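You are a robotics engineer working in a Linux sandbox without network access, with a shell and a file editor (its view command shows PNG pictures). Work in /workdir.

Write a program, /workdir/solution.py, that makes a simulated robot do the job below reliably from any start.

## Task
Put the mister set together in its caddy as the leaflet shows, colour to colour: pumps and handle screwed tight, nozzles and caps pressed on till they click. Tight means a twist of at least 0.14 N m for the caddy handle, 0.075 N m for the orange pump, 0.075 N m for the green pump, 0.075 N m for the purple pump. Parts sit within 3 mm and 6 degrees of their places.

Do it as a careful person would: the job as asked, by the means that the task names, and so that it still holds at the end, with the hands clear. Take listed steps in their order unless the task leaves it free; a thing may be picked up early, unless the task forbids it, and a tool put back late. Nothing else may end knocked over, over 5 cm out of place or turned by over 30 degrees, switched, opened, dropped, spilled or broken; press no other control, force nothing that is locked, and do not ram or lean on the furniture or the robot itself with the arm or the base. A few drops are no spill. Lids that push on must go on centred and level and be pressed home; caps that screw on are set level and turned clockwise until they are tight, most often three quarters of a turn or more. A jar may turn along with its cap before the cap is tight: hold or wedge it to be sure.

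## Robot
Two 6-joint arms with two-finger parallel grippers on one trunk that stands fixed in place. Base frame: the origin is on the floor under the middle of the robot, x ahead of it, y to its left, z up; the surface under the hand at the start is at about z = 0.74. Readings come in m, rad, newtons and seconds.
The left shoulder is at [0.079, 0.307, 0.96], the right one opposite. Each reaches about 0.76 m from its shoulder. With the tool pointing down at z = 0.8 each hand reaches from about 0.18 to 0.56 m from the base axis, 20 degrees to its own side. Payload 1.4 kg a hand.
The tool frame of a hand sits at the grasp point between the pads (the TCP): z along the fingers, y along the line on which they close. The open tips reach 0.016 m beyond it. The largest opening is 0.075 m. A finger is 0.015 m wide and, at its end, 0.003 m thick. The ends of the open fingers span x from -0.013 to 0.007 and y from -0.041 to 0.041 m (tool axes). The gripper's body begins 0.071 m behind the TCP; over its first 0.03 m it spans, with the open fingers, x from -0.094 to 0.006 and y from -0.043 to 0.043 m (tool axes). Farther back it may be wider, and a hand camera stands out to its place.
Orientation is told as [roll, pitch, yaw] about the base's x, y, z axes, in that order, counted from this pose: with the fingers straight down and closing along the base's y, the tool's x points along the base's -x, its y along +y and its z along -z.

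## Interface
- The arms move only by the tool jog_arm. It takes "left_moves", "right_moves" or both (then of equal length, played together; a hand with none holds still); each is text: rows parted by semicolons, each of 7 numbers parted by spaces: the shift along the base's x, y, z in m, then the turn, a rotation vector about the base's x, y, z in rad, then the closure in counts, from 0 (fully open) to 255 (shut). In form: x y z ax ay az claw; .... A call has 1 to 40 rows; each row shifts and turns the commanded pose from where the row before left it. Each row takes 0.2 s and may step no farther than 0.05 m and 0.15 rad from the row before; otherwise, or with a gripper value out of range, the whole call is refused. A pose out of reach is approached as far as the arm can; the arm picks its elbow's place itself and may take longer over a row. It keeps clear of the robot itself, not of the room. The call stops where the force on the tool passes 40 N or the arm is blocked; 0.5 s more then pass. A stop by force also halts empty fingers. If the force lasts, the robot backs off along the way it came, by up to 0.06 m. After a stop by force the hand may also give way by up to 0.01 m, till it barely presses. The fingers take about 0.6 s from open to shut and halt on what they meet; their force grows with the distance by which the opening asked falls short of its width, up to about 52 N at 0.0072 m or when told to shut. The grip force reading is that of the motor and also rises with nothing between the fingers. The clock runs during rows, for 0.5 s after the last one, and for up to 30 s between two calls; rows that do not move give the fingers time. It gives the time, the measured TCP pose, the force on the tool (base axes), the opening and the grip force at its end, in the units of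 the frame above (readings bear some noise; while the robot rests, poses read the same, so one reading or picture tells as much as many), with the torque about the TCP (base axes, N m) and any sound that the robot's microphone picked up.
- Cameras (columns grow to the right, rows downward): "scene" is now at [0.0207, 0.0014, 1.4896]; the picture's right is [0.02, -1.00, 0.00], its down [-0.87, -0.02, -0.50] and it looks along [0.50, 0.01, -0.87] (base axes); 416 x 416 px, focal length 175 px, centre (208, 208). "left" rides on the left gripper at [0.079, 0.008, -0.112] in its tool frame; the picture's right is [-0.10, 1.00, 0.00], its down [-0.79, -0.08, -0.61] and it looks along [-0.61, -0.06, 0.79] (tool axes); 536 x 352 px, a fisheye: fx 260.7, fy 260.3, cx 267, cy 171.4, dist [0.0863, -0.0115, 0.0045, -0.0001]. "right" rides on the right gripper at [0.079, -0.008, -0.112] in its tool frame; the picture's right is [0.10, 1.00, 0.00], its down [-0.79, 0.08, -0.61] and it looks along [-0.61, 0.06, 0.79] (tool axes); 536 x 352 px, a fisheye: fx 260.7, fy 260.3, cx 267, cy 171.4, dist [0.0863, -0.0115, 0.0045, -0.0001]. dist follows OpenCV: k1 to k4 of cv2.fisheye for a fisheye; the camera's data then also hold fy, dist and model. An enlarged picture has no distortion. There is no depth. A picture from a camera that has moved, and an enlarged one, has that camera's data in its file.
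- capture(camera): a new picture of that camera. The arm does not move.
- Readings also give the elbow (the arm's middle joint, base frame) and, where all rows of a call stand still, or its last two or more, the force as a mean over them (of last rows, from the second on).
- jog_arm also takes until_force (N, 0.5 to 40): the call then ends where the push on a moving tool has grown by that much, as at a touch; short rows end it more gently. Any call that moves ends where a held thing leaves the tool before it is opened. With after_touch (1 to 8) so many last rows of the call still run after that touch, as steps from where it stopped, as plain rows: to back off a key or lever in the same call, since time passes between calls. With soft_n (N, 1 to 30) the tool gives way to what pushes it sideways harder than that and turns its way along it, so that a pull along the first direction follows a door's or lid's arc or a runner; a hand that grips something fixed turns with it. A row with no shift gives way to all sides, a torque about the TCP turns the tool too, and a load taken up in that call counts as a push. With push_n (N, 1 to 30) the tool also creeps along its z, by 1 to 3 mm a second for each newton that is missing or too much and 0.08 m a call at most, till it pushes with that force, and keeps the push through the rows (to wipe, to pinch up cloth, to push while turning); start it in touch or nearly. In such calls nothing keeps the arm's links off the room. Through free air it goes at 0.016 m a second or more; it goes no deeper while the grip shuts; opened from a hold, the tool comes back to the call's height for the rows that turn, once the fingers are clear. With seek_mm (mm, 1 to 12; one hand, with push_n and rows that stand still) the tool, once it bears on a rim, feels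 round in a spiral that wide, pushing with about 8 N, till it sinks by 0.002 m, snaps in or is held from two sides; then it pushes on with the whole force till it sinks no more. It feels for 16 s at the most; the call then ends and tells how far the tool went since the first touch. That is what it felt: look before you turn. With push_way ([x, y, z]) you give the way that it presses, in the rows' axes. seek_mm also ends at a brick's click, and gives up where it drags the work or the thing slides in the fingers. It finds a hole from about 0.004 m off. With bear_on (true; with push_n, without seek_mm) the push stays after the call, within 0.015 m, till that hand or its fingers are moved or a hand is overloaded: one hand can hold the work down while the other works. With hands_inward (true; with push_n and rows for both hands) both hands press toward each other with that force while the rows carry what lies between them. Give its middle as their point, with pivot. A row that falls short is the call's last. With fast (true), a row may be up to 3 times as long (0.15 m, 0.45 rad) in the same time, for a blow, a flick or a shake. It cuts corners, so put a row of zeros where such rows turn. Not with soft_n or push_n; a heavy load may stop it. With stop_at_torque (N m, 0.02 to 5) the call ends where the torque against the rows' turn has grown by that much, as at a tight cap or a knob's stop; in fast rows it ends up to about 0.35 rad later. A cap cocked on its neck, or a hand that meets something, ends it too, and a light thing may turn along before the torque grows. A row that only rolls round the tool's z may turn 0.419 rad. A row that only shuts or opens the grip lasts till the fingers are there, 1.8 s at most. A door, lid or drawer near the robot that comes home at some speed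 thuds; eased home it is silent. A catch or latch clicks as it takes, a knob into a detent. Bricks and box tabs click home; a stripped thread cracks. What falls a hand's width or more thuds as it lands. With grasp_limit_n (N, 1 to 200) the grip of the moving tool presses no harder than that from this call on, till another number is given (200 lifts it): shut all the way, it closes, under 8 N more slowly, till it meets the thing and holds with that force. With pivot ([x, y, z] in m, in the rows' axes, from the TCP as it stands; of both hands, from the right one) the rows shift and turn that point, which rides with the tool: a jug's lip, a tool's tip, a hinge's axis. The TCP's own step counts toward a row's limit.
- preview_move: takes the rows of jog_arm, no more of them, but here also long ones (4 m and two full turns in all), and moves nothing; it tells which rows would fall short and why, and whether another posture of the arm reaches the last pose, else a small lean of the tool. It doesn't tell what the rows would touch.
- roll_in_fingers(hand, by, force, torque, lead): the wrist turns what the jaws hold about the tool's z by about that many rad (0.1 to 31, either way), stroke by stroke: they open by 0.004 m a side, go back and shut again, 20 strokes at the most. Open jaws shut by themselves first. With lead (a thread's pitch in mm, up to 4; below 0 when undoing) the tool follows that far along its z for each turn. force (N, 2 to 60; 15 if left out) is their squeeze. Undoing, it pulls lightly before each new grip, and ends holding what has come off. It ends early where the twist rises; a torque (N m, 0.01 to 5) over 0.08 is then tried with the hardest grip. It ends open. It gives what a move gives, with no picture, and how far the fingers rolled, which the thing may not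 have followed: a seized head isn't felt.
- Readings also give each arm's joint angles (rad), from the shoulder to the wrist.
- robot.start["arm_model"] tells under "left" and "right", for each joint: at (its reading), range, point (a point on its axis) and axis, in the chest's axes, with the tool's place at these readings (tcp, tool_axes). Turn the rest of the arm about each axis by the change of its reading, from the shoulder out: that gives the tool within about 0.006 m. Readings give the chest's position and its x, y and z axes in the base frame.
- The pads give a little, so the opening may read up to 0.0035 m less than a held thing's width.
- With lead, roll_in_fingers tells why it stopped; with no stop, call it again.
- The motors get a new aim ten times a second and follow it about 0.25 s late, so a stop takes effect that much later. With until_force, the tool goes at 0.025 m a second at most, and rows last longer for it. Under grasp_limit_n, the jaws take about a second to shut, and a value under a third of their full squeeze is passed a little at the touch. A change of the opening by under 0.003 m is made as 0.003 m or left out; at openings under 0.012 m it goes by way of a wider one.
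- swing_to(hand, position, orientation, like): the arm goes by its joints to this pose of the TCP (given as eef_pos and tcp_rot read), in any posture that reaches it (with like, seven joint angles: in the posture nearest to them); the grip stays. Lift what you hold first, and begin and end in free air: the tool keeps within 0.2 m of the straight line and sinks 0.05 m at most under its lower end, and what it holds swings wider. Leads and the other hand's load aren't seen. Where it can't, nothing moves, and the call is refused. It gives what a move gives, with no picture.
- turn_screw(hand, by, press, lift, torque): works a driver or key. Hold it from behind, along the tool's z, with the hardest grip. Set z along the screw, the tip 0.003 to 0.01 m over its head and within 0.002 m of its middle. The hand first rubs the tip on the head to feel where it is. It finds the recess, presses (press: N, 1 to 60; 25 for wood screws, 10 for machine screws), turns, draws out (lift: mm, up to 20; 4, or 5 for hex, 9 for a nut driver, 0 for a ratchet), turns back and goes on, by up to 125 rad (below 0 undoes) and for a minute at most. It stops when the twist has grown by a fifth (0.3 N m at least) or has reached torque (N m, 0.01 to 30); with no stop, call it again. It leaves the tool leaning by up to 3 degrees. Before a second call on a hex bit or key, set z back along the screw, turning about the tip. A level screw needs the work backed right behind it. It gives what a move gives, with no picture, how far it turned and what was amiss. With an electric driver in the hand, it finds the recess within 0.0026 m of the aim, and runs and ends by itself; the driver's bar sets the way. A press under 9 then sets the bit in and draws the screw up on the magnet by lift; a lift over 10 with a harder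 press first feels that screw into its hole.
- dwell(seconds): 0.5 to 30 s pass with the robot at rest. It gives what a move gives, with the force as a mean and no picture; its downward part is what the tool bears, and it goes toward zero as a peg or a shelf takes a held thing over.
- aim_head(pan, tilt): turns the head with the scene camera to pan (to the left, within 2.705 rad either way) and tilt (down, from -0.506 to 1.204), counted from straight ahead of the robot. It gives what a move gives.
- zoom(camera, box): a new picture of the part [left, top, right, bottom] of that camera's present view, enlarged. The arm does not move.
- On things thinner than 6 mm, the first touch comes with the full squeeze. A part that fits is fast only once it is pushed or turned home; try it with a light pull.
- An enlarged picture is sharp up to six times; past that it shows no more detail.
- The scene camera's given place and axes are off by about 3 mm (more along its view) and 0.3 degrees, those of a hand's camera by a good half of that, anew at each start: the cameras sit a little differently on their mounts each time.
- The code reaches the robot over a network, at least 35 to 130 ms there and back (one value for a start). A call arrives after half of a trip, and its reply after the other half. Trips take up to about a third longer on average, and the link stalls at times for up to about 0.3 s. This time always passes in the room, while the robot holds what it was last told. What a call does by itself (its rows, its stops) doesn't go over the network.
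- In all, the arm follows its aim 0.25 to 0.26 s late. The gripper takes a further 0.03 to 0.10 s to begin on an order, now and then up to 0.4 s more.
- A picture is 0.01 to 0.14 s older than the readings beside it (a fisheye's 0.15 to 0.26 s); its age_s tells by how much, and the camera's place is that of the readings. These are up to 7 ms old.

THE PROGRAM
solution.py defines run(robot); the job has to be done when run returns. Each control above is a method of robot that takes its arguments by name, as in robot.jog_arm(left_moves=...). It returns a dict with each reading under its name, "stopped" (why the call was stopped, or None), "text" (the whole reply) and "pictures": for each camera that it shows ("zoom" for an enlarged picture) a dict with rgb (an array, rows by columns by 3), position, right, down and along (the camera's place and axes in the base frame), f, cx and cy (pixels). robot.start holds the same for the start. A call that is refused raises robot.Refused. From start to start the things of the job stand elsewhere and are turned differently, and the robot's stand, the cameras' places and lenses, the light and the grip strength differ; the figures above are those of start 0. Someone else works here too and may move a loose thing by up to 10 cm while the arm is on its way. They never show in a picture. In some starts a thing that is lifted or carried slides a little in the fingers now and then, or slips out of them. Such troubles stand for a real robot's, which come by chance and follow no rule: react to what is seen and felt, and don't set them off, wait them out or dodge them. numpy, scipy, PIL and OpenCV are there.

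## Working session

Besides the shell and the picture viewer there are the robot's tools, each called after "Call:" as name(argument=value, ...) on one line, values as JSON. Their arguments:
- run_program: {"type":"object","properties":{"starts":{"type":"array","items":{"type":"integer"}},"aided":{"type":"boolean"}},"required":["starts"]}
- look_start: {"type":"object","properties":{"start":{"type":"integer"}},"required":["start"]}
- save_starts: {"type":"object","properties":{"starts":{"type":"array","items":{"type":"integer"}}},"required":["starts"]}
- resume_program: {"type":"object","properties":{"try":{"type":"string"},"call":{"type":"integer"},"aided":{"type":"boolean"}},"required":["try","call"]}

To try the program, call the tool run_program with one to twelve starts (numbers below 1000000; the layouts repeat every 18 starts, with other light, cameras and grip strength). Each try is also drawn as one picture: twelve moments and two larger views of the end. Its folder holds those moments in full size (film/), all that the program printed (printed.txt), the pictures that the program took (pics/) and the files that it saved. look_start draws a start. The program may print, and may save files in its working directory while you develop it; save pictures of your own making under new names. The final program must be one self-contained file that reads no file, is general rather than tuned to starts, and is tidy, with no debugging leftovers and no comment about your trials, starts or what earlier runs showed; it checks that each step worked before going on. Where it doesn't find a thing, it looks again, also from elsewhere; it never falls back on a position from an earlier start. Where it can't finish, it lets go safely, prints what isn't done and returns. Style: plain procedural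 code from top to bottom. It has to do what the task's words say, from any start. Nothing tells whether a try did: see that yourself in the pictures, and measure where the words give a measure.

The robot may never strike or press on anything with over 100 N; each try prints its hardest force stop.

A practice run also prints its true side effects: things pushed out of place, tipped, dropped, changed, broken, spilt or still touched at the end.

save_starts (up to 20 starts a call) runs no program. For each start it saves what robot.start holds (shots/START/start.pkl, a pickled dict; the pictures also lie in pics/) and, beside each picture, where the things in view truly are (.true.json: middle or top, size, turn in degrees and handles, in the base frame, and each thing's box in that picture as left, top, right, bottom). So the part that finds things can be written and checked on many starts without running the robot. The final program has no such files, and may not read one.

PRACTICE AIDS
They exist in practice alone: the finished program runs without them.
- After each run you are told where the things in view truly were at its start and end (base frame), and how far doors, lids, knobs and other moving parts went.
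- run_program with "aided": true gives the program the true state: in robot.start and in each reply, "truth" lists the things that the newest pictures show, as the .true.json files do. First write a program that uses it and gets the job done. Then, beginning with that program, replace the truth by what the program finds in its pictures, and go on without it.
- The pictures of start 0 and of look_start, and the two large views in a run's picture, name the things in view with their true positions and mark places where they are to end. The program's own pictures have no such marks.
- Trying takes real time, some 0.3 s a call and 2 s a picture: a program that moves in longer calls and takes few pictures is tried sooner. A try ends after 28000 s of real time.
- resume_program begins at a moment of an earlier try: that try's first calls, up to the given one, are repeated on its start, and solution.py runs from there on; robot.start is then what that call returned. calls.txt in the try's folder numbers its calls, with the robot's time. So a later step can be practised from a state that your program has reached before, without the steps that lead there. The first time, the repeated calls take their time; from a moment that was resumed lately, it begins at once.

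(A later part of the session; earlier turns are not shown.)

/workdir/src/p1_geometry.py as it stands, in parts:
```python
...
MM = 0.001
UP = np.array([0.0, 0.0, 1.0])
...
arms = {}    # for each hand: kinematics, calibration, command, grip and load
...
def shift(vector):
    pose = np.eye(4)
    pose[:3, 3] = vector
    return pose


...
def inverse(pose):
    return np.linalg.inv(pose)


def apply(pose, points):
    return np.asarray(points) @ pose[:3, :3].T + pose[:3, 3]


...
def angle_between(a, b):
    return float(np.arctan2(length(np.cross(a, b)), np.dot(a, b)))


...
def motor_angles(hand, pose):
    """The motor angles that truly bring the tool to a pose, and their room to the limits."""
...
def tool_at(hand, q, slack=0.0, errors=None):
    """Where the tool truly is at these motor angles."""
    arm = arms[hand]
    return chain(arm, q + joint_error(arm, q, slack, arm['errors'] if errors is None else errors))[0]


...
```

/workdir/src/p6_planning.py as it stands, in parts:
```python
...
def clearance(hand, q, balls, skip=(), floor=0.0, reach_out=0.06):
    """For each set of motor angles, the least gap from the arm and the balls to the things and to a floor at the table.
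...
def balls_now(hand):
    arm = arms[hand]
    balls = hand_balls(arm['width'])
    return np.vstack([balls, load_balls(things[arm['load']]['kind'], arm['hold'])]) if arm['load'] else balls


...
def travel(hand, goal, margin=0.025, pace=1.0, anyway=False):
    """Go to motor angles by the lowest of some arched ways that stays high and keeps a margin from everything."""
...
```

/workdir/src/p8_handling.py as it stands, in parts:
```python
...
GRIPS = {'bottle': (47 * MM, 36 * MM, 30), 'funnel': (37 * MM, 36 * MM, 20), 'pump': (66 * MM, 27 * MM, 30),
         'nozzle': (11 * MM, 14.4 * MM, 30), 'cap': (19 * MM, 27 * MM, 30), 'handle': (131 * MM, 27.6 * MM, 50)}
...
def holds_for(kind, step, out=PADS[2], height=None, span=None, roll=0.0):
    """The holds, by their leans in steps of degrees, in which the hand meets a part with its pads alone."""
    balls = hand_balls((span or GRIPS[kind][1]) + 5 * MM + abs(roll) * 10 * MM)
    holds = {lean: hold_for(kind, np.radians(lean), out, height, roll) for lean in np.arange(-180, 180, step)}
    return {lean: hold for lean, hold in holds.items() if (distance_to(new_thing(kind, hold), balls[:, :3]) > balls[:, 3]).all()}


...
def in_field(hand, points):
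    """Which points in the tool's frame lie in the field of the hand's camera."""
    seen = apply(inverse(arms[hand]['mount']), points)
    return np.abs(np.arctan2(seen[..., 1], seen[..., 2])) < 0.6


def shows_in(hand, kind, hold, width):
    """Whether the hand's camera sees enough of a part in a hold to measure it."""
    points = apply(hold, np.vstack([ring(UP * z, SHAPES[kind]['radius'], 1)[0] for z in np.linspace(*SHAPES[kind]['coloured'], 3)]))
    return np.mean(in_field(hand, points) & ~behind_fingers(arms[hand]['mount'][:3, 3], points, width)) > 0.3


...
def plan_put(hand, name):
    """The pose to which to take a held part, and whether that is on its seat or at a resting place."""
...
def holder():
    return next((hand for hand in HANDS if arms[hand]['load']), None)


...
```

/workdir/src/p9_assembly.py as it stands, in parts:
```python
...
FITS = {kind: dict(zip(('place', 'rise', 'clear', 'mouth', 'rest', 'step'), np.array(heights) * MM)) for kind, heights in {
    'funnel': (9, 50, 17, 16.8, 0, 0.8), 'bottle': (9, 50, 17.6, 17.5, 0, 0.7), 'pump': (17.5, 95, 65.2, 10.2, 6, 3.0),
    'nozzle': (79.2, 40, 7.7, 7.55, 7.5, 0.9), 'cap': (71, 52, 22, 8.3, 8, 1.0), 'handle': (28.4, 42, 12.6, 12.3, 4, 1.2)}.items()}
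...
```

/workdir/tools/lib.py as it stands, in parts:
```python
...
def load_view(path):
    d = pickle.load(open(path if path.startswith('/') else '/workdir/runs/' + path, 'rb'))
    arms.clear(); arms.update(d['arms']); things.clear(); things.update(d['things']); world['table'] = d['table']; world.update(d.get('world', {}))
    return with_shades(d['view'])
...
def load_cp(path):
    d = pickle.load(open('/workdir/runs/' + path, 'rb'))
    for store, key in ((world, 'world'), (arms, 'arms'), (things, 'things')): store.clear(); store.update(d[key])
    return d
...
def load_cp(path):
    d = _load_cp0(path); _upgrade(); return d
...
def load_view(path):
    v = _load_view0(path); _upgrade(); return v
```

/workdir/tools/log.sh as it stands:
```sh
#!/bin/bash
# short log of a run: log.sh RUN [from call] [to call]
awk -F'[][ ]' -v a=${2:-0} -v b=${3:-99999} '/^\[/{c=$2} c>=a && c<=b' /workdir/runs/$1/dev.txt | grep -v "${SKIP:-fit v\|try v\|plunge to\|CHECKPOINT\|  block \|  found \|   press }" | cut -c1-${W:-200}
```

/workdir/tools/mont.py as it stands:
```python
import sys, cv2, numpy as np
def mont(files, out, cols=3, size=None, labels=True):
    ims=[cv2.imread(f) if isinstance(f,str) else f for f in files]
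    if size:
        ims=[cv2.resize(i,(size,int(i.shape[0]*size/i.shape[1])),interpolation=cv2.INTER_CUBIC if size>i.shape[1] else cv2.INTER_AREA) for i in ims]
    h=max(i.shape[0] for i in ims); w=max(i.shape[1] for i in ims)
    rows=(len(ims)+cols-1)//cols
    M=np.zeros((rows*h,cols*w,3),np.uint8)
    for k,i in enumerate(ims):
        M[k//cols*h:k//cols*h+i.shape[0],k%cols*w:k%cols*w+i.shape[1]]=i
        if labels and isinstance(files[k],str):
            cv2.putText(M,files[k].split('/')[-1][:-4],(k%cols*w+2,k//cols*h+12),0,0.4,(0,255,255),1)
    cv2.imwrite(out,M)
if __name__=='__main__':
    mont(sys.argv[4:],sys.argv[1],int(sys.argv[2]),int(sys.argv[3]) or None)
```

```bash
cd /workdir && SKIP="zzz" W=170 tools/log.sh 043_start63 845 925 | grep -v "  block\|try v\|plunge" | head -70; cat src/p6_planning.py
```

```text
[846 1485s]   fit v143 l bottle+pump+nozzle 0.88 n111 [ 0.   1.3 -0. ] [-0.5  0.1 -0. ]
[846 1485s]   fit v143 l cap 0.96 n120 [ 0.1 -0.1  1. ] [ 0.3 -0.1  0. ]
[846 1485s]   fit v143 l cap 0.96 n120 [ 0.1  0.2 -7.1] [ 0.1 -0.1  0. ]
[846 1485s]   inspect orange cap off [ 0.06 -0.11  1.  ] tilt 0.3 share 0.96
[846 1485s] DONE orange cap (array([-32.,  46.,  92.]), 0, [0.479, 0.083, 0.76], -100.0) cpu 70
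[855 1491s]   fit v144 s caddy 0.92 n115 [ 0.1 -0.6  0. ] [-0. -0.  0.]
[855 1491s]   fit v144 s rack 0.91 n137 [0. 0. 0.] [ 0.  0. -0.]
[855 1491s]   fit v144 s leaflet 0.72 n116 [-0. -0. -0.] [-0. -0. -0.]
[855 1491s]   fit v144 s handle 0.99 n83 [ 0.1  0.1 -0. ] [0.  0.1 0. ]
[855 1491s] CHECKPOINT handle_855 call 855
[855 1491s]  plan handle left lean -30 span 28 roll 0.00 open 48 grasp 0.9 total 2.1
[859 1499s]   fit v145 l handle 0.96 n137 [-2.2 -0.7 -0.2] [-0.1 -0.1 -0. ]
[860 1501s]    reach miss [-0.81 -0.9  -2.2 ]
[861 1502s]    reach miss [-0.73 -0.44 -1.07]
[865 1507s]   fit v146 l handle 0.98 n144 [ 0.2 -0.1  0.4] [ 0.2 -0.2 -0. ]
[865 1507s]  put: cost 1.3 seat [ 0. -0.  1.]
[865 1507s] TROUBLE no clear way for the left arm ['attempt', 'put_in', 'put_in', 'set_on_seat', 'travel']
[868 1510s]   fit v147 l handle 0.92 n134 [-0.  0. -0.] [0.1 1.  0. ]
[877 1514s]   fit v148 s caddy 0.95 n115 [-0.  -0.1 -0. ] [0. 0. 0.]
[877 1514s]   fit v148 s rack 0.96 n137 [-0.1 -0.2  0. ] [0. 0. 0.]
[877 1514s]   fit v148 s leaflet 0.73 n116 [ 0. -0.  0.] [ 0. -0. -0.]
[877 1514s] CHECKPOINT handle_877 call 877
[877 1514s]  put: cost 1.4 seat [ 0. -0.  1.]
[878 1514s]   ROBOT jog_arm ['heard: thud', 'stopped in row 25 (left hand): the held thing left the tool; the commanded pose is now the measured one']
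[879 1522s] TROUBLE the left arm stopped: stopped in row 25 (left hand): the held thing left the tool; the commanded pose is now the measured one ['attempt', 'put_in', 'p
[890 1528s]   fit v149 s caddy 0.95 n115 [0. 0. 0.] [ 0. -0. -0.]
[890 1528s]   fit v149 s rack 0.93 n137 [0.1 0.1 0. ] [ 0.  0. -0.]
[890 1528s]   fit v149 s leaflet 0.75 n116 [ 0.   0.1 -0. ] [0. 0. 0.]
[890 1528s]   found handle 0.95 [436.43 406.23 740.88] [-0.  0.  1.]
[890 1528s] CHECKPOINT handle_890 call 890
[890 1528s]  plan handle left lean -30 span 28 roll 0.00 open 48 grasp 0.8 total 2.0
[894 1538s]   fit v150 l handle 0.96 n136 [-1.6 -0.8 -0.1] [-0.1 -0.2 -0. ]
[895 1540s]    reach miss [-0.27  0.05 -0.04]
[896 1541s]    reach miss [1.6  1.55 1.3 ]
[900 1546s]   fit v151 l handle 0.99 n149 [ 0.1 -0.   0.4] [-0.4 -0.1  0. ]
[900 1546s]  put: cost 1.4 seat [ 0. -0.  1.]
[900 1546s] TROUBLE no clear way for the left arm ['attempt', 'put_in', 'put_in', 'set_on_seat', 'travel']
[903 1549s]   fit v152 l handle 0.97 n137 [ 0. -0.  0.] [ 0.  0. -0.]
[912 1553s]   fit v153 s caddy 0.95 n115 [-0. -0.  0.] [0. 0. 0.]
[912 1553s]   fit v153 s rack 0.96 n137 [-0.  -0.1  0. ] [0. 0. 0.]
[912 1553s]   fit v153 s leaflet 0.74 n116 [-0.1 -0.  -0. ] [-0. -0.  0.]
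[912 1553s] CHECKPOINT handle_912 call 912
[912 1553s]  put: cost 1.4 seat [ 0. -0.  1.]
[915 1564s]   fit v154 l handle 0.91 n108 [ 0.   0.  -0.1] [ 0.  -1.9  0. ]
[915 1564s]   fit v154 l caddy 1.00 n54 [-0.1  0.2 -0.1] [ 0.  -0.   0.1]
[915 1564s]   attempt handle 0 correction 0.0 0.0
[918 1569s]   fit v155 l handle 0.96 n113 [-0.1 -0.  -0.1] [ 0.  -0.1  0. ]
[918 1569s]   fit v155 l caddy 1.00 n64 [ 0.7 -0.2 -0.3] [ 0.  -0.  -0.1]
# ---------------------------------------------------------------- keeping clear of things

# The robot's plate, its arms' bases and its camera pole, as rounded boxes: low corner, high corner, rounding.
ROBOT_BODY = [((-0.2, -0.43, 0.79), (0.16, 0.43, 0.851), 0.01), ((0, 0, 0), (0, 0, 1.5), 0.04),
              ((0.06, 0.3, 0.8), (0.074, 0.3, 0.96), 0.056), ((0.06, -0.3, 0.8), (0.074, -0.3, 0.96), 0.056)]


def hand_balls(width):
    """The gripper and its camera as balls (x, y, z, radius) in the tool's frame."""
    balls = []
    for height in np.array([-14.5, -10, -5, 1, 8, 16, 25, 35, 46, 57]) * MM:
        back, front, thick = (np.interp(height, FINGER[:, 0], FINGER[:, i]) for i in (1, 2, 3))
        for x in np.linspace(back + thick / 2, front - thick / 2, int((front - back) / max(thick, 5 * MM)) + 2):
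            balls += [(x, side * (width + thick) / 2, -height, thick / 2) for side in (-1, 1)]
    balls += [(x, y, -0.079, 0.015) for x in np.linspace(-0.082, -0.006, 5) for y in np.linspace(-0.032, 0.032, 4)]
    balls += [(-0.045, 0, -height, 0.032) for height in (0.11, 0.135, 0.16, 0.185)]
    balls += [(x, 0.1 * x * side, -0.124, 0.007) for x in np.linspace(0, 0.065, 6) for side in (-1, 1)]
    balls += [(0.085, side * 0.008, -0.122, 0.017) for side in (-1, 1)]
    balls = np.array(balls)
    balls[:, 3] += 0.03 * (FINGER_TIP - balls[:, 2])
    return balls


def load_balls(kind, hold):
    """A held part as small balls in the tool's frame."""
    profile = SHAPES[kind]['profile']
    marks = np.vstack([np.linspace(a, b, int(length(b - a) / 0.008) + 2) for a, b in zip(profile, profile[1:])])
    points = np.vstack([ring(UP * z, r, 1.0)[0][::1 if r > 0.005 else 3] for z, r in marks])
    return np.c_[apply(hold, points), np.zeros(len(points))]


def clearance(hand, q, balls, skip=(), floor=0.0, reach_out=0.06):
    """For each set of motor angles, the least gap from the arm and the balls to the things and to a floor at the table.

    Gaps wider than reach_out do not matter.
    """
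    arm = arms[hand]
    q = np.atleast_2d(q)
    tools, (_, joints, axes) = tool_at(hand, q), chain(arm, q)
    outward = unit(joints[:, 4] - joints[:, 5] - ((joints[:, 4] - joints[:, 5]) * axes[:, 5]).sum(1)[:, None] * axes[:, 5])
    links = [joints[:, 4] + 0.028 * outward] + [joints[:, 3] + s * (joints[:, 2] - joints[:, 3]) for s in (0, 0.2, 0.4)]
    centres = np.concatenate([balls[:, :3] @ tools[:, :3, :3].transpose(0, 2, 1) + tools[:, None, :3, 3], np.stack(links, 1)], 1)
    radii = np.broadcast_to(np.r_[balls[:, 3], np.full(len(links), 0.042)], centres.shape[:2])
    gaps = np.minimum(centres[..., 2] - radii - world['table'] - floor, reach_out)
    for low, high, radius in ROBOT_BODY:
        near = centres[..., 0] - radii < high[0] + radius + 0.02
        outside = length(np.maximum(np.maximum(low - centres[near], centres[near] - high), 0)) - radius - radii[near]
        gaps[near] = np.minimum(gaps[near], 3 * outside)
    span = (length(centres - tools[:, None, :3, 3]) + radii).max(1)
    for name, thing in things.items():
        if name not in skip and name != arm['load']:
            reach = thing['extent'] + reach_out
            near = np.zeros(gaps.shape, bool)
            some = length(tools[:, :3, 3] - middle_of(thing)) < span + reach
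            near[some] = length(centres[some] - middle_of(thing)) - radii[some] < reach
            gaps[near] = np.minimum(gaps[near], distance_to(thing, centres[near]) - radii[near])
    return gaps.min(1)


def balls_now(hand):
    arm = arms[hand]
    balls = hand_balls(arm['width'])
    return np.vstack([balls, load_balls(things[arm['load']]['kind'], arm['hold'])]) if arm['load'] else balls


def raised(hand, q, angle):
    """The angles with the shoulder drawn back, which lifts the hand anywhere in the arm's reach."""
    limits = arms[hand]['range']
    return np.clip(q + angle * np.array([0, -1, 0, 1, 0, 0]), np.minimum(limits[:, 0] + 0.05, q), np.maximum(limits[:, 1] - 0.05, q))


def travel(hand, goal, margin=0.025, pace=1.0, anyway=False):
    """Go to motor angles by the lowest of some arched ways that stays high and keeps a margin from everything."""
    start, balls = arms[hand]['q'], balls_now(hand)
    ends = clearance(hand, [start, goal], balls)
    cruise = world['table'] + (0.095 if 'handle' in things else 0.16)
    best = (-np.inf, -np.inf, None)
    for lifts in sorted(itertools.product((0, 0.08, 0.18, 0.3, 0.45, 0.65), repeat=2), key=sum):
        corners = [start, raised(hand, start, lifts[0]), raised(hand, goal, lifts[1]), goal]
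        path = np.vstack([np.linspace(a, b, int(np.abs(b - a).max() / 0.05) + 2) for a, b in zip(corners, corners[1:])])
        tools = tool_at(hand, path)
        gone, to_go = (length(tools[:, :3, 3] - tools[end, :3, 3]) for end in (0, -1))
        lowest = (tools[:, 2, :3] @ balls[:, :3].T).min(1) + tools[:, 2, 3]
        height = (lowest - np.minimum(cruise, np.minimum(lowest[0] + 0.4 * gone, lowest[-1] + 0.4 * to_go))).min()
        spare = (clearance(hand, path, balls) - np.minimum(margin, np.minimum(ends[0] + 0.15 * gone, ends[1] + 0.15 * to_go))).min()
        best = max(best, (min(spare, -0.002), min(height, -0.008), corners[1:]), key=lambda way: way[:2])
        if best[:2] == (-0.002, -0.008):
            break
    if best[0] < -0.6 * margin and not anyway:
        raise Trouble('no clear way for the %s arm' % hand)
    return follow(hand, best[2], pace)


def park(hand):
    """Fold an arm out to its side, clear of the other arm and of the scene camera's view."""
    aside = heading(world['facing'][:, 0]) * (1 if hand == 'left' else -1)
    parked = np.array([-1.4 - max(aside, 0), 0.0, 1.6, 1.42, np.pi / 2, 0.0])
    if np.abs(parked - arms[hand]['q']).max() > 0.1:
        travel(hand, parked, 0.04, anyway=True)


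def take_turn(hand):
    park(HANDS[1 - HANDS.index(hand)])


def viewpoint(hand, point, yaw, tilt, distance, lean=0.0):
    """The tool pose whose camera sees a point at a distance, just clear of the fingertips."""
    pose = turn(level(yaw) * lean) @ tool_pose([0, 0, 0], yaw, tilt)
    camera = pose @ arms[hand]['mount']
    return shift(point - apply(camera, unit(np.array([0, -0.33, 1])) * distance)) @ pose


def azimuth_from(hand, point):
    return heading(point - arms[hand]['point'][0])


def viewpoints(hand, point, distances, margin):
    """Motor angles from which a hand's camera sees a point, and where the camera then is."""
    poses = np.array([viewpoint(hand, point, azimuth_from(hand, point) + yaw, tilt, distance, lean) for yaw, tilt, distance, lean in
                      itertools.product(np.linspace(-1.5, 1.5, 7), (-0.25, 0, 0.25, 0.5), distances, (-0.4, 0, 0.4))])
    options, room = motor_angles(hand, poses)
    usable = (room > 0.1) & (clearance(hand, options, hand_balls(FULL_OPENING)) > margin)
    return options[usable], (poses[usable] @ arms[hand]['mount'])[:, :3, 3]


def look_from(hand, q, point, radius):
    take_turn(hand)
    open_to(hand, FULL_OPENING)
    travel(hand, q, 0.04)
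    rest(hand)
    return look(hand, point, radius)


def sight_caddy(hand, count):
    """Look at the caddy from postures that differ as much as they can, and calibrate on what is seen."""
    top = apply(things['caddy']['pose'], UP * CADDY_TOP)
    options, eyes = viewpoints(hand, top, (0.24, 0.3), 0.045)
    taken, reach, good = [np.zeros(6)], 0.035, 0
    while good < count and len(taken) <= min(len(options), good + 4):
        novelty = length((options[:, None] - np.array(taken)) * [1, 1, 1, 1, 1.5, 0.5]).min(1)
        taken.append(options[np.argmax(novelty * unit(eyes - top)[:, 2] ** (100 * reach))])
        view = look_from(hand, taken[-1], top, 0.11 + reach)
        pose, share, covariance = fit_caddy(view, reach)
        if share > 0.7:
            note_sighting(hand, view, pose, covariance)
            calibrate()
            good, reach = good + 1, max(reach * 0.6, 0.008)
    if good < min(count - 2, len(options)):
        raise Trouble('the %s camera does not find the caddy' % hand)
```

```bash
cd /workdir && ls runs/043_start63 | grep -v "^cp_" ; cat runs/043_start63/printed.txt | tail; sed -n '876,881p' runs/043_start63/calls.txt | cut -c1-600; grep -l "left the tool" runs/*/dev.txt; grep -h "left the tool" runs/*/dev.txt | grep ROBOT | cut -c1-200
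```

```text
calls.txt
dev.txt
film
film.png
pics
printed.txt
solution.py
v
Trouble: the purple nozzle is not where it was
Trouble: no clear way for the left arm
Trouble: the left arm stopped: stopped in row 25 (left hand): the held thing left the tool; the commanded pose is now the measured one
Trouble: no clear way for the left arm
The mister set is together.
876 1514.6 s zoom
877 1514.7 s zoom
878 1521.5 s jog_arm
879 1522.3 s swing_to
880 1523.2 s jog_arm
881 1524.4 s jog_arm
runs/029_start0/dev.txt
runs/039_start37/dev.txt
runs/039_start43/dev.txt
runs/043_start60/dev.txt
runs/043_start63/dev.txt
[324 619s]   ROBOT jog_arm ['heard: thud', 'stopped in row 5 (left hand): the held thing left the tool; the commanded pose is now the measured one']
[164 294s]   ROBOT jog_arm ['stopped in row 7 (right hand): the held thing left the tool; the commanded pose is now the measured one']
[262 486s]   ROBOT swing_to ['stopped (left hand): the held thing left the tool; the commanded pose is now the measured one']
[1001 1709s]   ROBOT jog_arm ['heard: thud', 'stopped in row 22 (left hand): the held thing left the tool; the commanded pose is now the measured one']
[878 1514s]   ROBOT jog_arm ['heard: thud', 'stopped in row 25 (left hand): the held thing left the tool; the commanded pose is now the measured one']
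```

```bash
cd /workdir && cat > tmp/d1.py <<'EOF'
import sys; sys.path.insert(0,'/workdir/tools')
from lib import *
import lib
def sim(cp, pre=None):
    load_cp(cp) if cp.endswith('.pkl') and 'cp_' in cp else load_view(cp)
    hand=holder(); name=arms[hand]['load']
    print(cp, hand, name, 'q', arms[hand]['q'], 'width', arms[hand]['width'])
    pose,on=plan_put(hand,name)
    hover = shift(UP * FITS['handle']['rise']) @ pose @ inverse(arms[hand]['hold'])
    rec=[]
    def fake(hand, aims, **o):
        rec.append(np.array(aims)); return {}
    lib.send=fake
    lib.__dict__['send']=fake
    travel(hand, motor_angles(hand, hover)[0], pace=0.7, anyway=True)
    A=rec[0]; B=balls_now(hand)
    for i,q in enumerate(A):
        T=tool_at(hand,q); H=T@arms[hand]['hold']
        print(i+1, 'q',q, 'foot',H[:3,3]*1000,'axis',H[:3,2],'gap %.0f'%(clearance(hand,q,B)[0]*1000))
sim('043_start63/cp_handle_877.pkl')
sim('043_start60/v/177.pkl')
EOF
OMP_NUM_THREADS=1 python3 tmp/d1.py
```

```text
043_start63/cp_handle_877.pkl left handle q [-1.56  0.01  1.59  1.42  1.58 -0.  ] width 0.0264
1 q [-1.56 -0.04  1.59  1.44  1.58 -0.01] foot [ 51.02 524.96 911.26] axis [-0.01  0.33  0.94] gap 60
2 q [-1.56 -0.13  1.59  1.45  1.58 -0.01] foot [ 50.43 523.41 930.62] axis [-0.01  0.25  0.97] gap 60
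3 q [-1.56 -0.23  1.59  1.47  1.58 -0.01] foot [ 49.81 520.13 949.35] axis [-0.01  0.17  0.98] gap 60
4 q [-1.56 -0.32  1.59  1.48  1.58 -0.01] foot [ 49.13 515.25 967.32] axis [-0.01  0.09  1.  ] gap 60
5 q [-1.56 -0.41  1.59  1.49  1.58 -0.01] foot [ 48.34 508.93 984.42] axis [-0.01  0.01  1.  ] gap 60
6 q [-1.5  -0.42  1.57  1.46  1.57 -0.01] foot [ 62.85 522.41 993.85] axis [-0.02 -0.04  1.  ] gap 60
7 q [-1.42 -0.37  1.56  1.44  1.57 -0.01] foot [ 83.44 533.33 987.74] axis [-0.02 -0.02  1.  ] gap 60
8 q [-1.34 -0.33  1.56  1.41  1.57 -0.01] foot [104.99 541.9  985.12] axis [-0.02 -0.02  1.  ] gap 60
9 q [-1.27 -0.29  1.55  1.38  1.57 -0.01] foot [128.06 548.42 982.09] axis [-0.02 -0.02  1.  ] gap 60
10 q [-1.19 -0.26  1.54  1.35  1.57 -0.01] foot [152.44 552.69 978.66] axis [-0.02 -0.01  1.  ] gap 60
11 q [-1.11 -0.22  1.54  1.32  1.57 -0.01] foot [177.91 554.53 974.81] axis [-0.03 -0.01  1.  ] gap 60
12 q [-1.03 -0.19  1.53  1.3   1.56 -0.01] foot [203.87 553.82 970.61] axis [-0.03 -0.01  1.  ] gap 60
13 q [-0.95 -0.15  1.52  1.27  1.56 -0.01] foot [229.46 550.66 966.16] axis [-0.03 -0.01  1.  ] gap 60
14 q [-0.88 -0.12  1.52  1.24  1.56 -0.01] foot [255.38 544.92 961.32] axis [-0.03 -0.01  1.  ] gap 60
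15 q [-0.8  -0.09  1.51  1.21  1.56 -0.01] foot [281.33 536.57 956.1 ] axis [-0.03 -0.01  1.  ] gap 60
16 q [-0.73 -0.06  1.5   1.19  1.56 -0.01] foot [304.75 526.73 950.99] axis [-0.03 -0.    1.  ] gap 60
17 q [-0.66 -0.02  1.5   1.17  1.56 -0.01] foot [327.67 514.7  945.59] axis [-0.03 -0.    1.  ] gap 60
18 q [-0.6   0.01  1.49  1.14  1.56 -0.01] foot [349.99 500.49 939.88] axis [-0.03 -0.    1.  ] gap 60
19 q [-0.53  0.04  1.49  1.12  1.56 -0.01] foot [371.09 484.5  933.97] axis [-0.03  0.    1.  ] gap 60
20 q [-0.47  0.06  1.48  1.1   1.56 -0.01] foot [389.91 467.81 928.16] axis [-0.03  0.    1.  ] gap 60
21 q [-0.4   0.09  1.48  1.07  1.56 -0.01] foot [407.78 449.34 922.09] axis [-0.02  0.    1.  ] gap 60
22 q [-0.34  0.12  1.47  1.05  1.56 -0.01] foot [424.5  429.25 915.75] axis [-0.02  0.    1.  ] gap 60
23 q [-0.28  0.15  1.47  1.03  1.56 -0.01] foot [439.7  407.95 909.24] axis [-0.02  0.    1.  ] gap 60
24 q [-0.22  0.18  1.46  1.01  1.56 -0.01] foot [452.73 386.69 902.88] axis [-0.02  0.    1.  ] gap 60
25 q [-0.16  0.2   1.46  0.99  1.56 -0.01] foot [464.45 364.18 896.3 ] axis [-0.02  0.01  1.  ] gap 60
26 q [-0.1   0.23  1.45  0.97  1.56 -0.01] foot [474.74 340.61 889.49] axis [-0.02  0.01  1.  ] gap 60
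27 q [-0.04  0.25  1.45  0.95  1.56 -0.01] foot [483.51 316.06 882.46] axis [-0.02  0.01  1.  ] gap 60
28 q [ 0.01  0.28  1.44  0.93  1.56 -0.01] foot [490.33 292.11 875.61] axis [-0.02  0.01  1.  ] gap 60
29 q [ 0.06  0.3   1.44  0.91  1.56 -0.01] foot [495.61 267.67 868.64] axis [-0.02  0.01  1.  ] gap 60
30 q [ 0.12  0.33  1.43  0.89  1.56 -0.01] foot [499.37 242.66 861.47] axis [-0.01  0.01  1.  ] gap 60
31 q [ 0.17  0.35  1.43  0.87  1.55 -0.01] foot [501.55 217.19 854.12] axis [-0.01  0.01  1.  ] gap 60
32 q [ 0.23  0.38  1.42  0.85  1.55 -0.01] foot [502.13 191.67 846.67] axis [-0.01  0.01  1.  ] gap 54
33 q [ 0.28  0.4   1.42  0.83  1.55 -0.01] foot [501.19 167.08 839.39] axis [-0.01  0.01  1.  ] gap 32
34 q [ 0.33  0.42  1.41  0.81  1.55 -0.01] foot [498.74 142.31 831.94] axis [-0.01  0.01  1.  ] gap 12
35 q [ 0.38  0.45  1.41  0.79  1.55 -0.01] foot [494.79 117.51 824.33] axis [-0.01  0.01  1.  ] gap 5
36 q [ 0.43  0.47  1.4   0.78  1.55 -0.01] foot [489.32  92.79 816.58] axis [-0.01  0.    1.  ] gap 12
37 q [ 0.46  0.48  1.4   0.77  1.55 -0.01] foot [486.01  80.49 812.64] axis [-0.01  0.    1.  ] gap 19
38 q [ 0.47  0.49  1.4   0.76  1.55 -0.01] foot [484.59  75.58 811.06] axis [-0.01  0.    1.  ] gap 16
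043_start60/v/177.pkl left handle q [-0.37  0.77  1.53  0.6   0.52  1.9 ] width 0.0262
1 q [-0.37  0.73  1.52  0.64  0.51  1.9 ] foot [559.04 304.14 796.22] axis [-0.  0.  1.] gap 55
2 q [-0.36  0.68  1.51  0.69  0.53  1.88] foot [558.29 302.09 817.59] axis [-0.02 -0.02  1.  ] gap 60
3 q [-0.34  0.67  1.5   0.7   0.56  1.82] foot [562.02 299.82 817.07] axis [-0.06 -0.07  1.  ] gap 60
4 q [-0.32  0.66  1.49  0.72  0.59  1.76] foot [565.76 297.43 817.03] axis [-0.1  -0.12  0.99] gap 60
5 q [-0.3   0.66  1.48  0.73  0.62  1.7 ] foot [569.5  294.88 817.46] axis [-0.14 -0.17  0.98] gap 60
6 q [-0.28  0.65  1.48  0.74  0.65  1.64] foot [573.21 292.15 818.35] axis [-0.18 -0.21  0.96] gap 60
7 q [-0.26  0.65  1.47  0.75  0.69  1.58] foot [576.9  289.21 819.68] axis [-0.23 -0.25  0.94] gap 60
8 q [-0.23  0.64  1.46  0.77  0.72  1.52] foot [580.55 286.02 821.43] axis [-0.28 -0.29  0.92] gap 60
9 q [-0.21  0.64  1.45  0.78  0.75  1.46] foot [584.12 282.58 823.6 ] axis [-0.32 -0.32  0.89] gap 60
10 q [-0.19  0.63  1.44  0.79  0.78  1.4 ] foot [587.59 278.87 826.12] axis [-0.37 -0.35  0.86] gap 60
11 q [-0.17  0.62  1.43  0.8   0.81  1.34] foot [590.88 274.96 828.94] axis [-0.42 -0.37  0.83] gap 60
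12 q [-0.15  0.62  1.43  0.82  0.84  1.28] foot [594.05 270.76 832.07] axis [-0.47 -0.38  0.8 ] gap 60
13 q [-0.13  0.61  1.42  0.83  0.87  1.22] foot [597.07 266.25 835.5 ] axis [-0.51 -0.39  0.76] gap 60
14 q [-0.11  0.61  1.41  0.84  0.9   1.16] foot [599.94 261.42 839.19] axis [-0.56 -0.4   0.73] gap 60
15 q [-0.09  0.6   1.4   0.85  0.94  1.1 ] foot [602.61 256.28 843.14] axis [-0.61 -0.4   0.69] gap 60
16 q [-0.07  0.6   1.39  0.87  0.97  1.04] foot [605.08 250.82 847.3 ] axis [-0.65 -0.39  0.65] gap 60
17 q [-0.05  0.59  1.39  0.88  1.    0.99] foot [607.32 245.05 851.66] axis [-0.69 -0.38  0.61] gap 60
18 q [-0.03  0.59  1.38  0.89  1.03  0.93] foot [609.31 238.97 856.18] axis [-0.73 -0.37  0.58] gap 60
19 q [-0.01  0.58  1.37  0.9   1.06  0.87] foot [610.99 232.72 860.75] axis [-0.77 -0.35  0.54] gap 60
20 q [0.01 0.58 1.36 0.92 1.09 0.81] foot [612.4  226.2  865.44] axis [-0.8  -0.32  0.5 ] gap 60
21 q [0.03 0.57 1.35 0.93 1.12 0.75] foot [613.5  219.42 870.21] axis [-0.83 -0.29  0.47] gap 60
22 q [0.05 0.56 1.34 0.94 1.15 0.7 ] foot [614.29 212.41 875.05] axis [-0.86 -0.26  0.43] gap 60
23 q [0.08 0.56 1.34 0.95 1.18 0.64] foot [614.75 205.17 879.92] axis [-0.89 -0.22  0.4 ] gap 60
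24 q [0.1  0.55 1.33 0.96 1.21 0.58] foot [614.86 197.75 884.82] axis [-0.91 -0.18  0.37] gap 60
25 q [0.12 0.55 1.32 0.98 1.24 0.52] foot [614.63 190.15 889.71] axis [-0.93 -0.14  0.34] gap 60
26 q [0.14 0.54 1.31 0.99 1.27 0.47] foot [614.03 182.42 894.58] axis [-0.95 -0.1   0.31] gap 60
27 q [0.16 0.54 1.3  1.   1.3  0.41] foot [613.06 174.62 899.38] axis [-0.96 -0.05  0.29] gap 60
28 q [0.18 0.53 1.3  1.01 1.33 0.35] foot [611.73 166.77 904.12] axis [-0.96  0.    0.26] gap 60
29 q [0.2  0.53 1.29 1.02 1.36 0.29] foot [610.03 158.87 908.79] axis [-0.97  0.05  0.24] gap 60
30 q [0.22 0.52 1.28 1.04 1.39 0.24] foot [607.95 150.95 913.37] axis [-0.97  0.1   0.23] gap 60
31 q [0.24 0.52 1.27 1.05 1.42 0.18] foot [605.51 143.06 917.87] axis [-0.96  0.16  0.21] gap 60
32 q [0.26 0.51 1.26 1.06 1.45 0.12] foot [602.7  135.21 922.26] axis [-0.96  0.21  0.2 ] gap 60
33 q [0.28 0.51 1.26 1.07 1.48 0.07] foot [599.54 127.46 926.55] axis [-0.94  0.26  0.2 ] gap 60
34 q [0.3  0.5  1.25 1.08 1.51 0.01] foot [596.03 119.83 930.73] axis [-0.93  0.31  0.19] gap 60
35 q [ 0.32  0.5   1.24  1.1   1.54 -0.05] foot [592.18 112.34 934.79] axis [-0.91  0.37  0.19] gap 60
36 q [ 0.34  0.49  1.23  1.11  1.57 -0.11] foot [587.99 105.03 938.75] axis [-0.89  0.42  0.2 ] gap 60
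37 q [ 0.36  0.48  1.22  1.12  1.6  -0.16] foot [583.5   97.93 942.59] axis [-0.86  0.46  0.2 ] gap 60
38 q [ 0.38  0.48  1.22  1.13  1.63 -0.22] foot [578.71  91.08 946.32] axis [-0.83  0.51  0.21] gap 60
39 q [ 0.4   0.47  1.21  1.14  1.66 -0.28] foot [573.66  84.52 949.94] axis [-0.8   0.55  0.23] gap 60
40 q [ 0.42  0.47  1.2   1.16  1.69 -0.33] foot [568.35  78.25 953.47] axis [-0.77  0.59  0.24] gap 60
41 q [ 0.44  0.46  1.19  1.17  1.72 -0.39] foot [562.82  72.32 956.91] axis [-0.73  0.63  0.26] gap 60
42 q [ 0.46  0.46  1.18  1.18  1.76 -0.45] foot [557.08  66.74 960.27] axis [-0.7   0.66  0.28] gap 60
43 q [ 0.48  0.45  1.18  1.19  1.79 -0.51] foot [551.16  61.54 963.57] axis [-0.66  0.69  0.31] gap 60
44 q [ 0.5   0.45  1.17  1.2   1.82 -0.56] foot [545.    56.67 966.85] axis [-0.62  0.71  0.33] gap 60
45 q [ 0.52  0.44  1.16  1.22  1.85 -0.62] foot [538.71  52.21 970.11] axis [-0.57  0.73  0.36] gap 60
46 q [ 0.54  0.44  1.15  1.23  1.88 -0.68] foot [532.3   48.19 973.35] axis [-0.53  0.75  0.39] gap 60
47 q [ 0.56  0.43  1.14  1.24  1.91 -0.74] foot [525.82  44.61 976.6 ] axis [-0.49  0.76  0.43] gap 60
48 q [ 0.58  0.43  1.14  1.25  1.94 -0.8 ] foot [519.29  41.48 979.87] axis [-0.45  0.77  0.46] gap 60
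49 q [ 0.6   0.42  1.13  1.26  1.97 -0.85] foot [512.73  38.8  983.18] axis [-0.4   0.77  0.5 ] gap 60
50 q [ 0.62  0.41  1.12  1.28  2.   -0.91] foot [506.18  36.59 986.56] axis [-0.36  0.76  0.53] gap 60
51 q [ 0.64  0.41  1.11  1.29  2.03 -0.97] foot [499.65  34.82 990.03] axis [-0.32  0.75  0.57] gap 60
52 q [ 0.66  0.4   1.1   1.3   2.06 -1.03] foot [493.07  33.5  993.67] axis [-0.28  0.74  0.61] gap 60
53 q [ 0.68  0.4   1.09  1.31  2.09 -1.09] foot [486.49  32.62 997.48] axis [-0.25  0.72  0.65] gap 60
54 q [ 0.71  0.39  1.09  1.33  2.12 -1.15] foot [ 480.01   32.2  1001.47] axis [-0.21  0.7   0.69] gap 60
55 q [ 0.73  0.39  1.08  1.34  2.16 -1.21] foot [ 473.65   32.23 1005.66] axis [-0.18  0.67  0.72] gap 60
56 q [ 0.75  0.38  1.07  1.35  2.19 -1.27] foot [ 467.42   32.68 1010.06] axis [-0.14  0.63  0.76] gap 60
57 q [ 0.77  0.38  1.06  1.36  2.22 -1.33] foot [ 461.35   33.54 1014.7 ] axis [-0.12  0.6   0.79] gap 60
58 q [ 0.79  0.37  1.05  1.38  2.25 -1.39] foot [ 455.43   34.78 1019.61] axis [-0.09  0.56  0.83] gap 60
59 q [ 0.81  0.37  1.04  1.39  2.28 -1.45] foot [ 449.69   36.39 1024.8 ] axis [-0.07  0.51  0.86] gap 60
60 q [ 0.83  0.36  1.04  1.4   2.31 -1.51] foot [ 444.02   38.38 1030.41] axis [-0.05  0.46  0.89] gap 60
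61 q [ 0.85  0.35  1.03  1.41  2.35 -1.57] foot [ 438.44   40.73 1036.47] axis [-0.03  0.41  0.91] gap 60
62 q [ 0.88  0.35  1.02  1.43  2.38 -1.63] foot [ 433.07   43.39 1042.9 ] axis [-0.02  0.35  0.94] gap 60
63 q [ 0.9   0.34  1.01  1.44  2.41 -1.69] foot [ 427.9    46.33 1049.72] axis [-0.01  0.29  0.96] gap 60
64 q [ 0.92  0.34  1.    1.45  2.45 -1.76] foot [ 422.92   49.5  1056.94] axis [-0.01  0.23  0.97] gap 60
65 q [ 0.94  0.33  0.99  1.47  2.48 -1.82] foot [ 418.12   52.89 1064.57] axis [-0.01  0.16  0.99] gap 60
66 q [ 0.96  0.32  0.98  1.48  2.51 -1.88] foot [ 413.5    56.45 1072.63] axis [-0.01  0.1   0.99] gap 60
67 q [ 0.98  0.32  0.98  1.49  2.54 -1.94] foot [ 409.05   60.15 1081.11] axis [-0.01  0.03  1.  ] gap 60
68 q [ 0.99  0.38  0.97  1.44  2.55 -1.96] foot [ 419.29   43.96 1061.01] axis [-0.01  0.    1.  ] gap 60
69 q [ 0.99  0.44  0.98  1.39  2.55 -1.95] foot [ 429.18   30.86 1039.57] axis [0. 0. 1.] gap 60
70 q [ 0.99  0.49  0.98  1.34  2.55 -1.95] foot [ 438.53   16.92 1020.86] axis [0. 0. 1.] gap 60
71 q [ 0.99  0.54  0.98  1.29  2.55 -1.95] foot [ 447.35    3.82 1001.29] axis [0. 0. 1.] gap 60
72 q [ 0.99  0.59  0.98  1.24  2.55 -1.95] foot [455.61  -8.4  980.91] axis [0. 0. 1.] gap 60
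73 q [ 0.99  0.65  0.98  1.19  2.55 -1.95] foot [463.29 -19.69 959.79] axis [0. 0. 1.] gap 60
74 q [ 0.99  0.7   0.98  1.13  2.55 -1.95] foot [470.36 -30.04 937.98] axis [ 0.01 -0.    1.  ] gap 60
75 q [ 0.99  0.75  0.98  1.08  2.55 -1.95] foot [476.81 -39.41 915.54] axis [ 0.01 -0.    1.  ] gap 50
76 q [ 0.99  0.8   0.98  1.03  2.55 -1.95] foot [482.61 -47.78 892.55] axis [ 0.01 -0.    1.  ] gap 27
77 q [ 0.99  0.86  0.98  0.98  2.55 -1.95] foot [487.77 -55.13 869.05] axis [ 0.01 -0.    1.  ] gap 14
78 q [ 0.99  0.91  0.98  0.93  2.55 -1.95] foot [492.25 -61.43 845.12] axis [ 0.01 -0.    1.  ] gap 20
79 q [ 0.99  0.96  0.98  0.88  2.55 -1.95] foot [496.05 -66.68 820.83] axis [ 0.01 -0.    1.  ] gap 23
80 q [ 0.99  0.99  0.98  0.85  2.55 -1.95] foot [497.7  -68.91 808.56] axis [ 0.01 -0.    1.  ] gap 23
81 q [ 0.99  1.    0.98  0.84  2.55 -1.95] foot [498.31 -69.72 803.64] axis [ 0.01 -0.    1.  ] gap 23
```

```bash
cd /workdir && ls runs/043_start60/film | tail -4; python3 tools/mont.py tmp/m.png 3 500 runs/043_start60/v/183.jpg runs/043_start60/v/184.jpg runs/043_start60/v/186.jpg; grep -n "DONE" runs/043_start60/dev.txt | cut -c1-150; SKIP="zzz" W=170 tools/log.sh 043_start77 775 830 | grep -v "  block\|try v\|plunge" | head -70
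```

```text
08_1091s.png
09_1349s.png
10_1660s.png
11_2045s.png
92:[123 217s] DONE funnel (array([-36., -40.,  10.]), 0, [0.497, -0.07, 0.76], -87.0) cpu 26
201:[190 333s] DONE purple bottle (array([ 42., -36.,  31.]), 0, [0.497, -0.07, 0.76], -87.0) cpu 31
223:[215 369s] DONE green bottle (array([37., 41., 31.]), 0, [0.497, -0.07, 0.76], -87.0) cpu 32
245:[240 408s] DONE orange bottle (array([-40.,  37.,  31.]), 0, [0.497, -0.07, 0.76], -87.0) cpu 34
329:[369 654s] DONE purple pump (array([ 42., -35.,  50.]), 0, [0.497, -0.07, 0.76], -87.0) cpu 41
411:[521 941s] DONE green pump (array([36., 41., 50.]), 0, [0.498, -0.069, 0.76], -87.0) cpu 50
616:[740 1342s] DONE orange pump (array([-42.,  36.,  50.]), 0, [0.498, -0.069, 0.76], -87.0) cpu 81
668:[788 1407s] DONE purple nozzle (array([ 41., -36.,  92.]), 0, [0.498, -0.069, 0.76], -87.0) cpu 83
704:[824 1456s] DONE green nozzle (array([37., 41., 92.]), 0, [0.498, -0.069, 0.76], -87.0) cpu 86
742:[862 1510s] DONE orange nozzle (array([-41.,  37.,  92.]), 0, [0.498, -0.069, 0.76], -87.0) cpu 87
786:[907 1574s] DONE purple cap (array([ 41., -36.,  92.]), 0, [0.498, -0.069, 0.76], -87.0) cpu 90
821:[944 1628s] DONE green cap (array([36., 40., 92.]), 0, [0.498, -0.069, 0.76], -87.0) cpu 92
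855:[981 1687s] DONE orange cap (array([-41.,  37.,  92.]), 0, [0.498, -0.069, 0.76], -87.0) cpu 94
[777 1395s]   fit v138 r nozzle 0.97 n31 [-0.  -0.2  0. ] [-0.   0.5 -0. ]
[777 1395s]   fit v138 r bottle+pump 0.85 n143 [-1.4 -0.5 -0.6] [ 0.8 -0.4 -0. ]
[782 1403s]   fit v139 r nozzle 0.94 n32 [-0.1 -0.1 -0. ] [-0.3 -2.1 -0. ]
[782 1403s]   fit v139 r bottle+pump 0.85 n195 [-0.1 -0.5  0.6] [ 0.5 -0.5  0. ]
[782 1403s]    seen height 7.6 beyond 0.1 across -0.3 dep 9 foot [2.45 0.92 7.21] tilt [-1.56 -0.51]
[783 1404s]    press 3 [-1.2, -0.7, 6.4] height 5.7
[784 1405s]    press 6 [-0.4, -0.2, 9.3] height 4.4
[785 1406s]    press 9 [0.2, -0.5, 11.9] height 2.4
[786 1406s]   fit v140 r nozzle 0.97 n35 [-0.   0.3 -0.1] [ 0.1 -2.2  0. ]
[786 1406s]   fit v140 r bottle+pump 0.85 n195 [-2.2 -4.  -3. ] [ 0.8 -0.3  0. ]
[786 1406s]    seen height 5.9 beyond -4.0 across -0.0 dep 10 foot [2.71 1.31 5.43] tilt [-1.56 -0.88]
[787 1408s]    press 12 [-0.8, -0.6, 15.7] height 0.5
[788 1409s]    press 15 [0.0, -0.3, 17.2] height -1.9
[789 1410s]    press 18 [-1.7, -1.0, 19.3] height -6.6
[790 1412s]    press 21 [1.8, -0.2, 20.9] height -9.4
[791 1412s]   ROBOT jog_arm ['heard: snap', 'stopped in row 3 (right hand): the arm was blocked; the commanded pose is now the measured one']
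[792 1414s] TROUBLE the right arm stopped: stopped in row 3 (right hand): the arm was blocked; the commanded pose is now the measured one ['attempt', 'put_in', 'put_in', 
[808 1425s]   fit v141 s caddy 0.98 n112 [ 0.2 -0.1  0. ] [-0.  0. -0.]
[808 1425s]   fit v141 s rack 0.99 n124 [-0. -0.  0.] [0. 0. 0.]
[808 1425s]   fit v141 s leaflet 0.90 n62 [-0.1  0.   0. ] [ 0. -0. -0.]
[808 1425s]   fit v141 s nozzle 1.00 n16 [ 0.1 -0.   0. ] [ 0.  0. -0.]
[808 1425s]   fit v141 s cap 1.00 n22 [-0.  -0.1 -0. ] [-0.  0.  0.]
[808 1425s]   fit v141 s cap 1.00 n24 [ 0.1  0.  -0. ] [-0.  0. -0.]
[808 1425s]   fit v141 s cap 1.00 n24 [ 0.  0. -0.] [ 0.  0. -0.]
[808 1425s]   fit v141 s handle 0.97 n77 [0.1 0.1 0. ] [ 0.   0.1 -0. ]
[808 1425s] CHECKPOINT purple_nozzle_808 call 808
[808 1425s]  plan purple nozzle right lean -45 span 14 roll 0.00 open 34 grasp 15.6 total 18.3
[812 1436s]   fit v142 r nozzle 0.99 n79 [ 0.7  1.1 -0. ] [ 0. -0. -0.]
[813 1437s]    reach miss [ 1.03 -0.58  2.31]
[814 1439s]    reach miss [1.48 0.29 0.99]
[818 1444s]   fit v143 r nozzle 0.96 n81 [-0.   0.2  0.5] [ 0.2 -1.6 -0. ]
[818 1444s]  put: cost 2.5 seat [-0.  0.  1.]
[821 1449s]   fit v144 r caddy 1.00 n94 [-0.1 -0.4 -0.3] [ 0. -0.  0.]
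[822 1449s]   fit v145 r nozzle 1.00 n24 [0. 0. 0.] [-0.1 -0.2 -0. ]
[822 1449s]   fit v145 r bottle+pump 0.95 n110 [-0.9 -0.2 -0.1] [ 0.4 -0.2 -0. ]
[822 1449s]   attempt purple nozzle 0 correction 0.0 0.0
[825 1454s]   fit v146 r nozzle 0.97 n32 [-0. -0. -0.] [ 0.2 -0.1  0. ]
[825 1454s]   fit v146 r bottle+pump 0.91 n149 [-0.7 -0.4 -0.1] [ 0.5 -0.4 -0. ]
```

View /workdir/tmp/m.png

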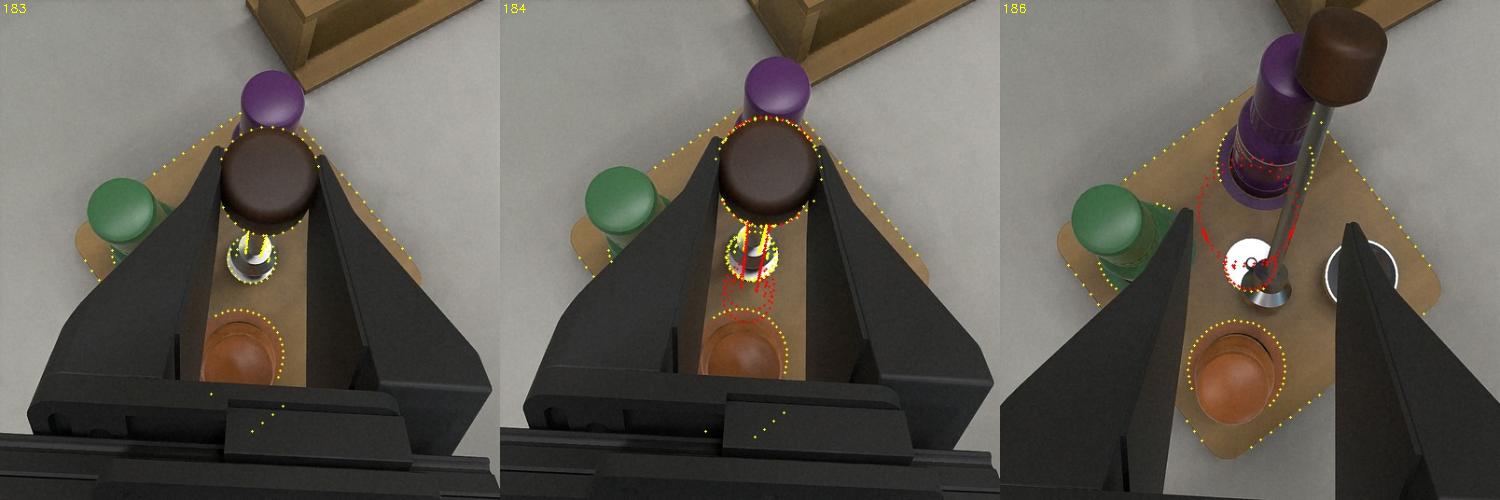

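```bash
cd /workdir && cat > tmp/d2.py <<'EOF'
import sys; sys.path.insert(0,'/workdir/tools')
from lib import *
load_cp('043_start63/cp_ready.pkl')
eye=arms['left']['mount'][:3,3]
for kind in FITS:
    row=[]
    for lean,hold in holds_for(kind,10).items():
        if abs(lean)<100:
            lip=apply(hold, UP*(56*MM if kind=='pump' else 0))
            a=np.degrees(angle_between(eye-hold[:3,3], hold[:3,2])); b=np.degrees(angle_between(eye-lip, hold[:3,2]))
            row.append('%d:%.0f%s%s%s'%(lean,a,'/%.0f'%b if kind=='pump' else '','' if in_field('left',lip) else 'F','' if shows_in('left',kind,hold,GRIPS[kind][1]) else 'H'))
    print(kind,' '.join(row))
EOF
OMP_NUM_THREADS=1 python3 tmp/d2.py; grep -h " plan handle\| plan .* pump" runs/04[23]*/dev.txt | awk '{print $4,$5,$6,$7,$8,$9,$10}' | sed 's/^[a-z]* pump/pump/' | sort | uniq -c | sort -k2,2 -k5,5n | head -70
```

```text
funnel -90:46 -80:38 -70:29 -60:21 -50:13 -40:6 -30:4 -20:11 -10:19 0:27 10:35 20:44 30:52 40:61 50:70 60:80 70:89 80:99 90:110
bottle -90:44 -80:36 -70:28 -60:20 -50:13 -40:5 -30:4 -20:11 -10:18 0:26 10:34 20:42 30:50 40:58 50:67 60:76 70:85 80:95 90:106
pump -90:40/53 -80:32/44 -70:25/34 -60:18/25 -50:11/16 -40:5/7 -30:3/5 -20:10/13 -10:17/22 0:24/32 10:31/41 20:38/51 30:45/60 40:53/70 50:61/80 60:69/90 70:78/100 80:87/110 90:97/120
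nozzle -90:53 -80:43 -70:34 -60:25 -50:15 -40:7 -30:5 -20:13 -10:22 0:32 10:41 20:51 30:60 40:70 50:80 60:89 70:100 80:110 90:120
cap -90:51 -80:41 -70:32 -60:24 -50:15 -40:6 -30:4 -20:13 -10:21 0:30 10:39 20:48 30:58 40:67 50:77 60:86 70:96 80:107 90:117
handle -90:30 -80:25 -70:19 -60:14 -50:9 -40:4 -30:3 -20:7 -10:13 0:18 10:23 20:29 30:34 40:40F 50:45F 60:51F 70:56F 80:62F 90:68F
      1 handle left lean -50 span 28 open
      1 handle left lean -30 span 28 open
      1 handle right lean -30 span 28 roll
      2 handle left lean -30 span 28 roll
      1 handle left lean -20 span 28 roll
      1 handle right lean 50 span 28 roll
      1 handle left lean 60 span 28 roll
      1 pump right lean -140 span 27
      1 pump right lean -138 span 3
      7 pump right lean -130 span 27
      1 pump right lean -115 span 3
      1 pump right lean -110 span 3
      2 pump right lean -110 span 27
      3 pump right lean -100 span 27
      1 pump right lean -80 span 27
      8 pump right lean -70 span 27
      2 pump left lean -60 span 27
      6 pump right lean -60 span 27
      2 pump left lean -50 span 27
      5 pump right lean -50 span 27
      1 pump right lean 40 span 27
      2 pump left lean 40 span 27
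      1 pump left lean 50 span 27
      2 pump right lean 50 span 27
      1 pump left lean 60 span 27
      1 pump right lean 60 span 3
      2 pump right lean 63 span 3
      1 pump left lean 70 span 27
      1 pump right lean 70 span 3
      2 pump right lean 70 span 27
      2 pump right lean 80 span 27
      2 pump right lean 90 span 27
```

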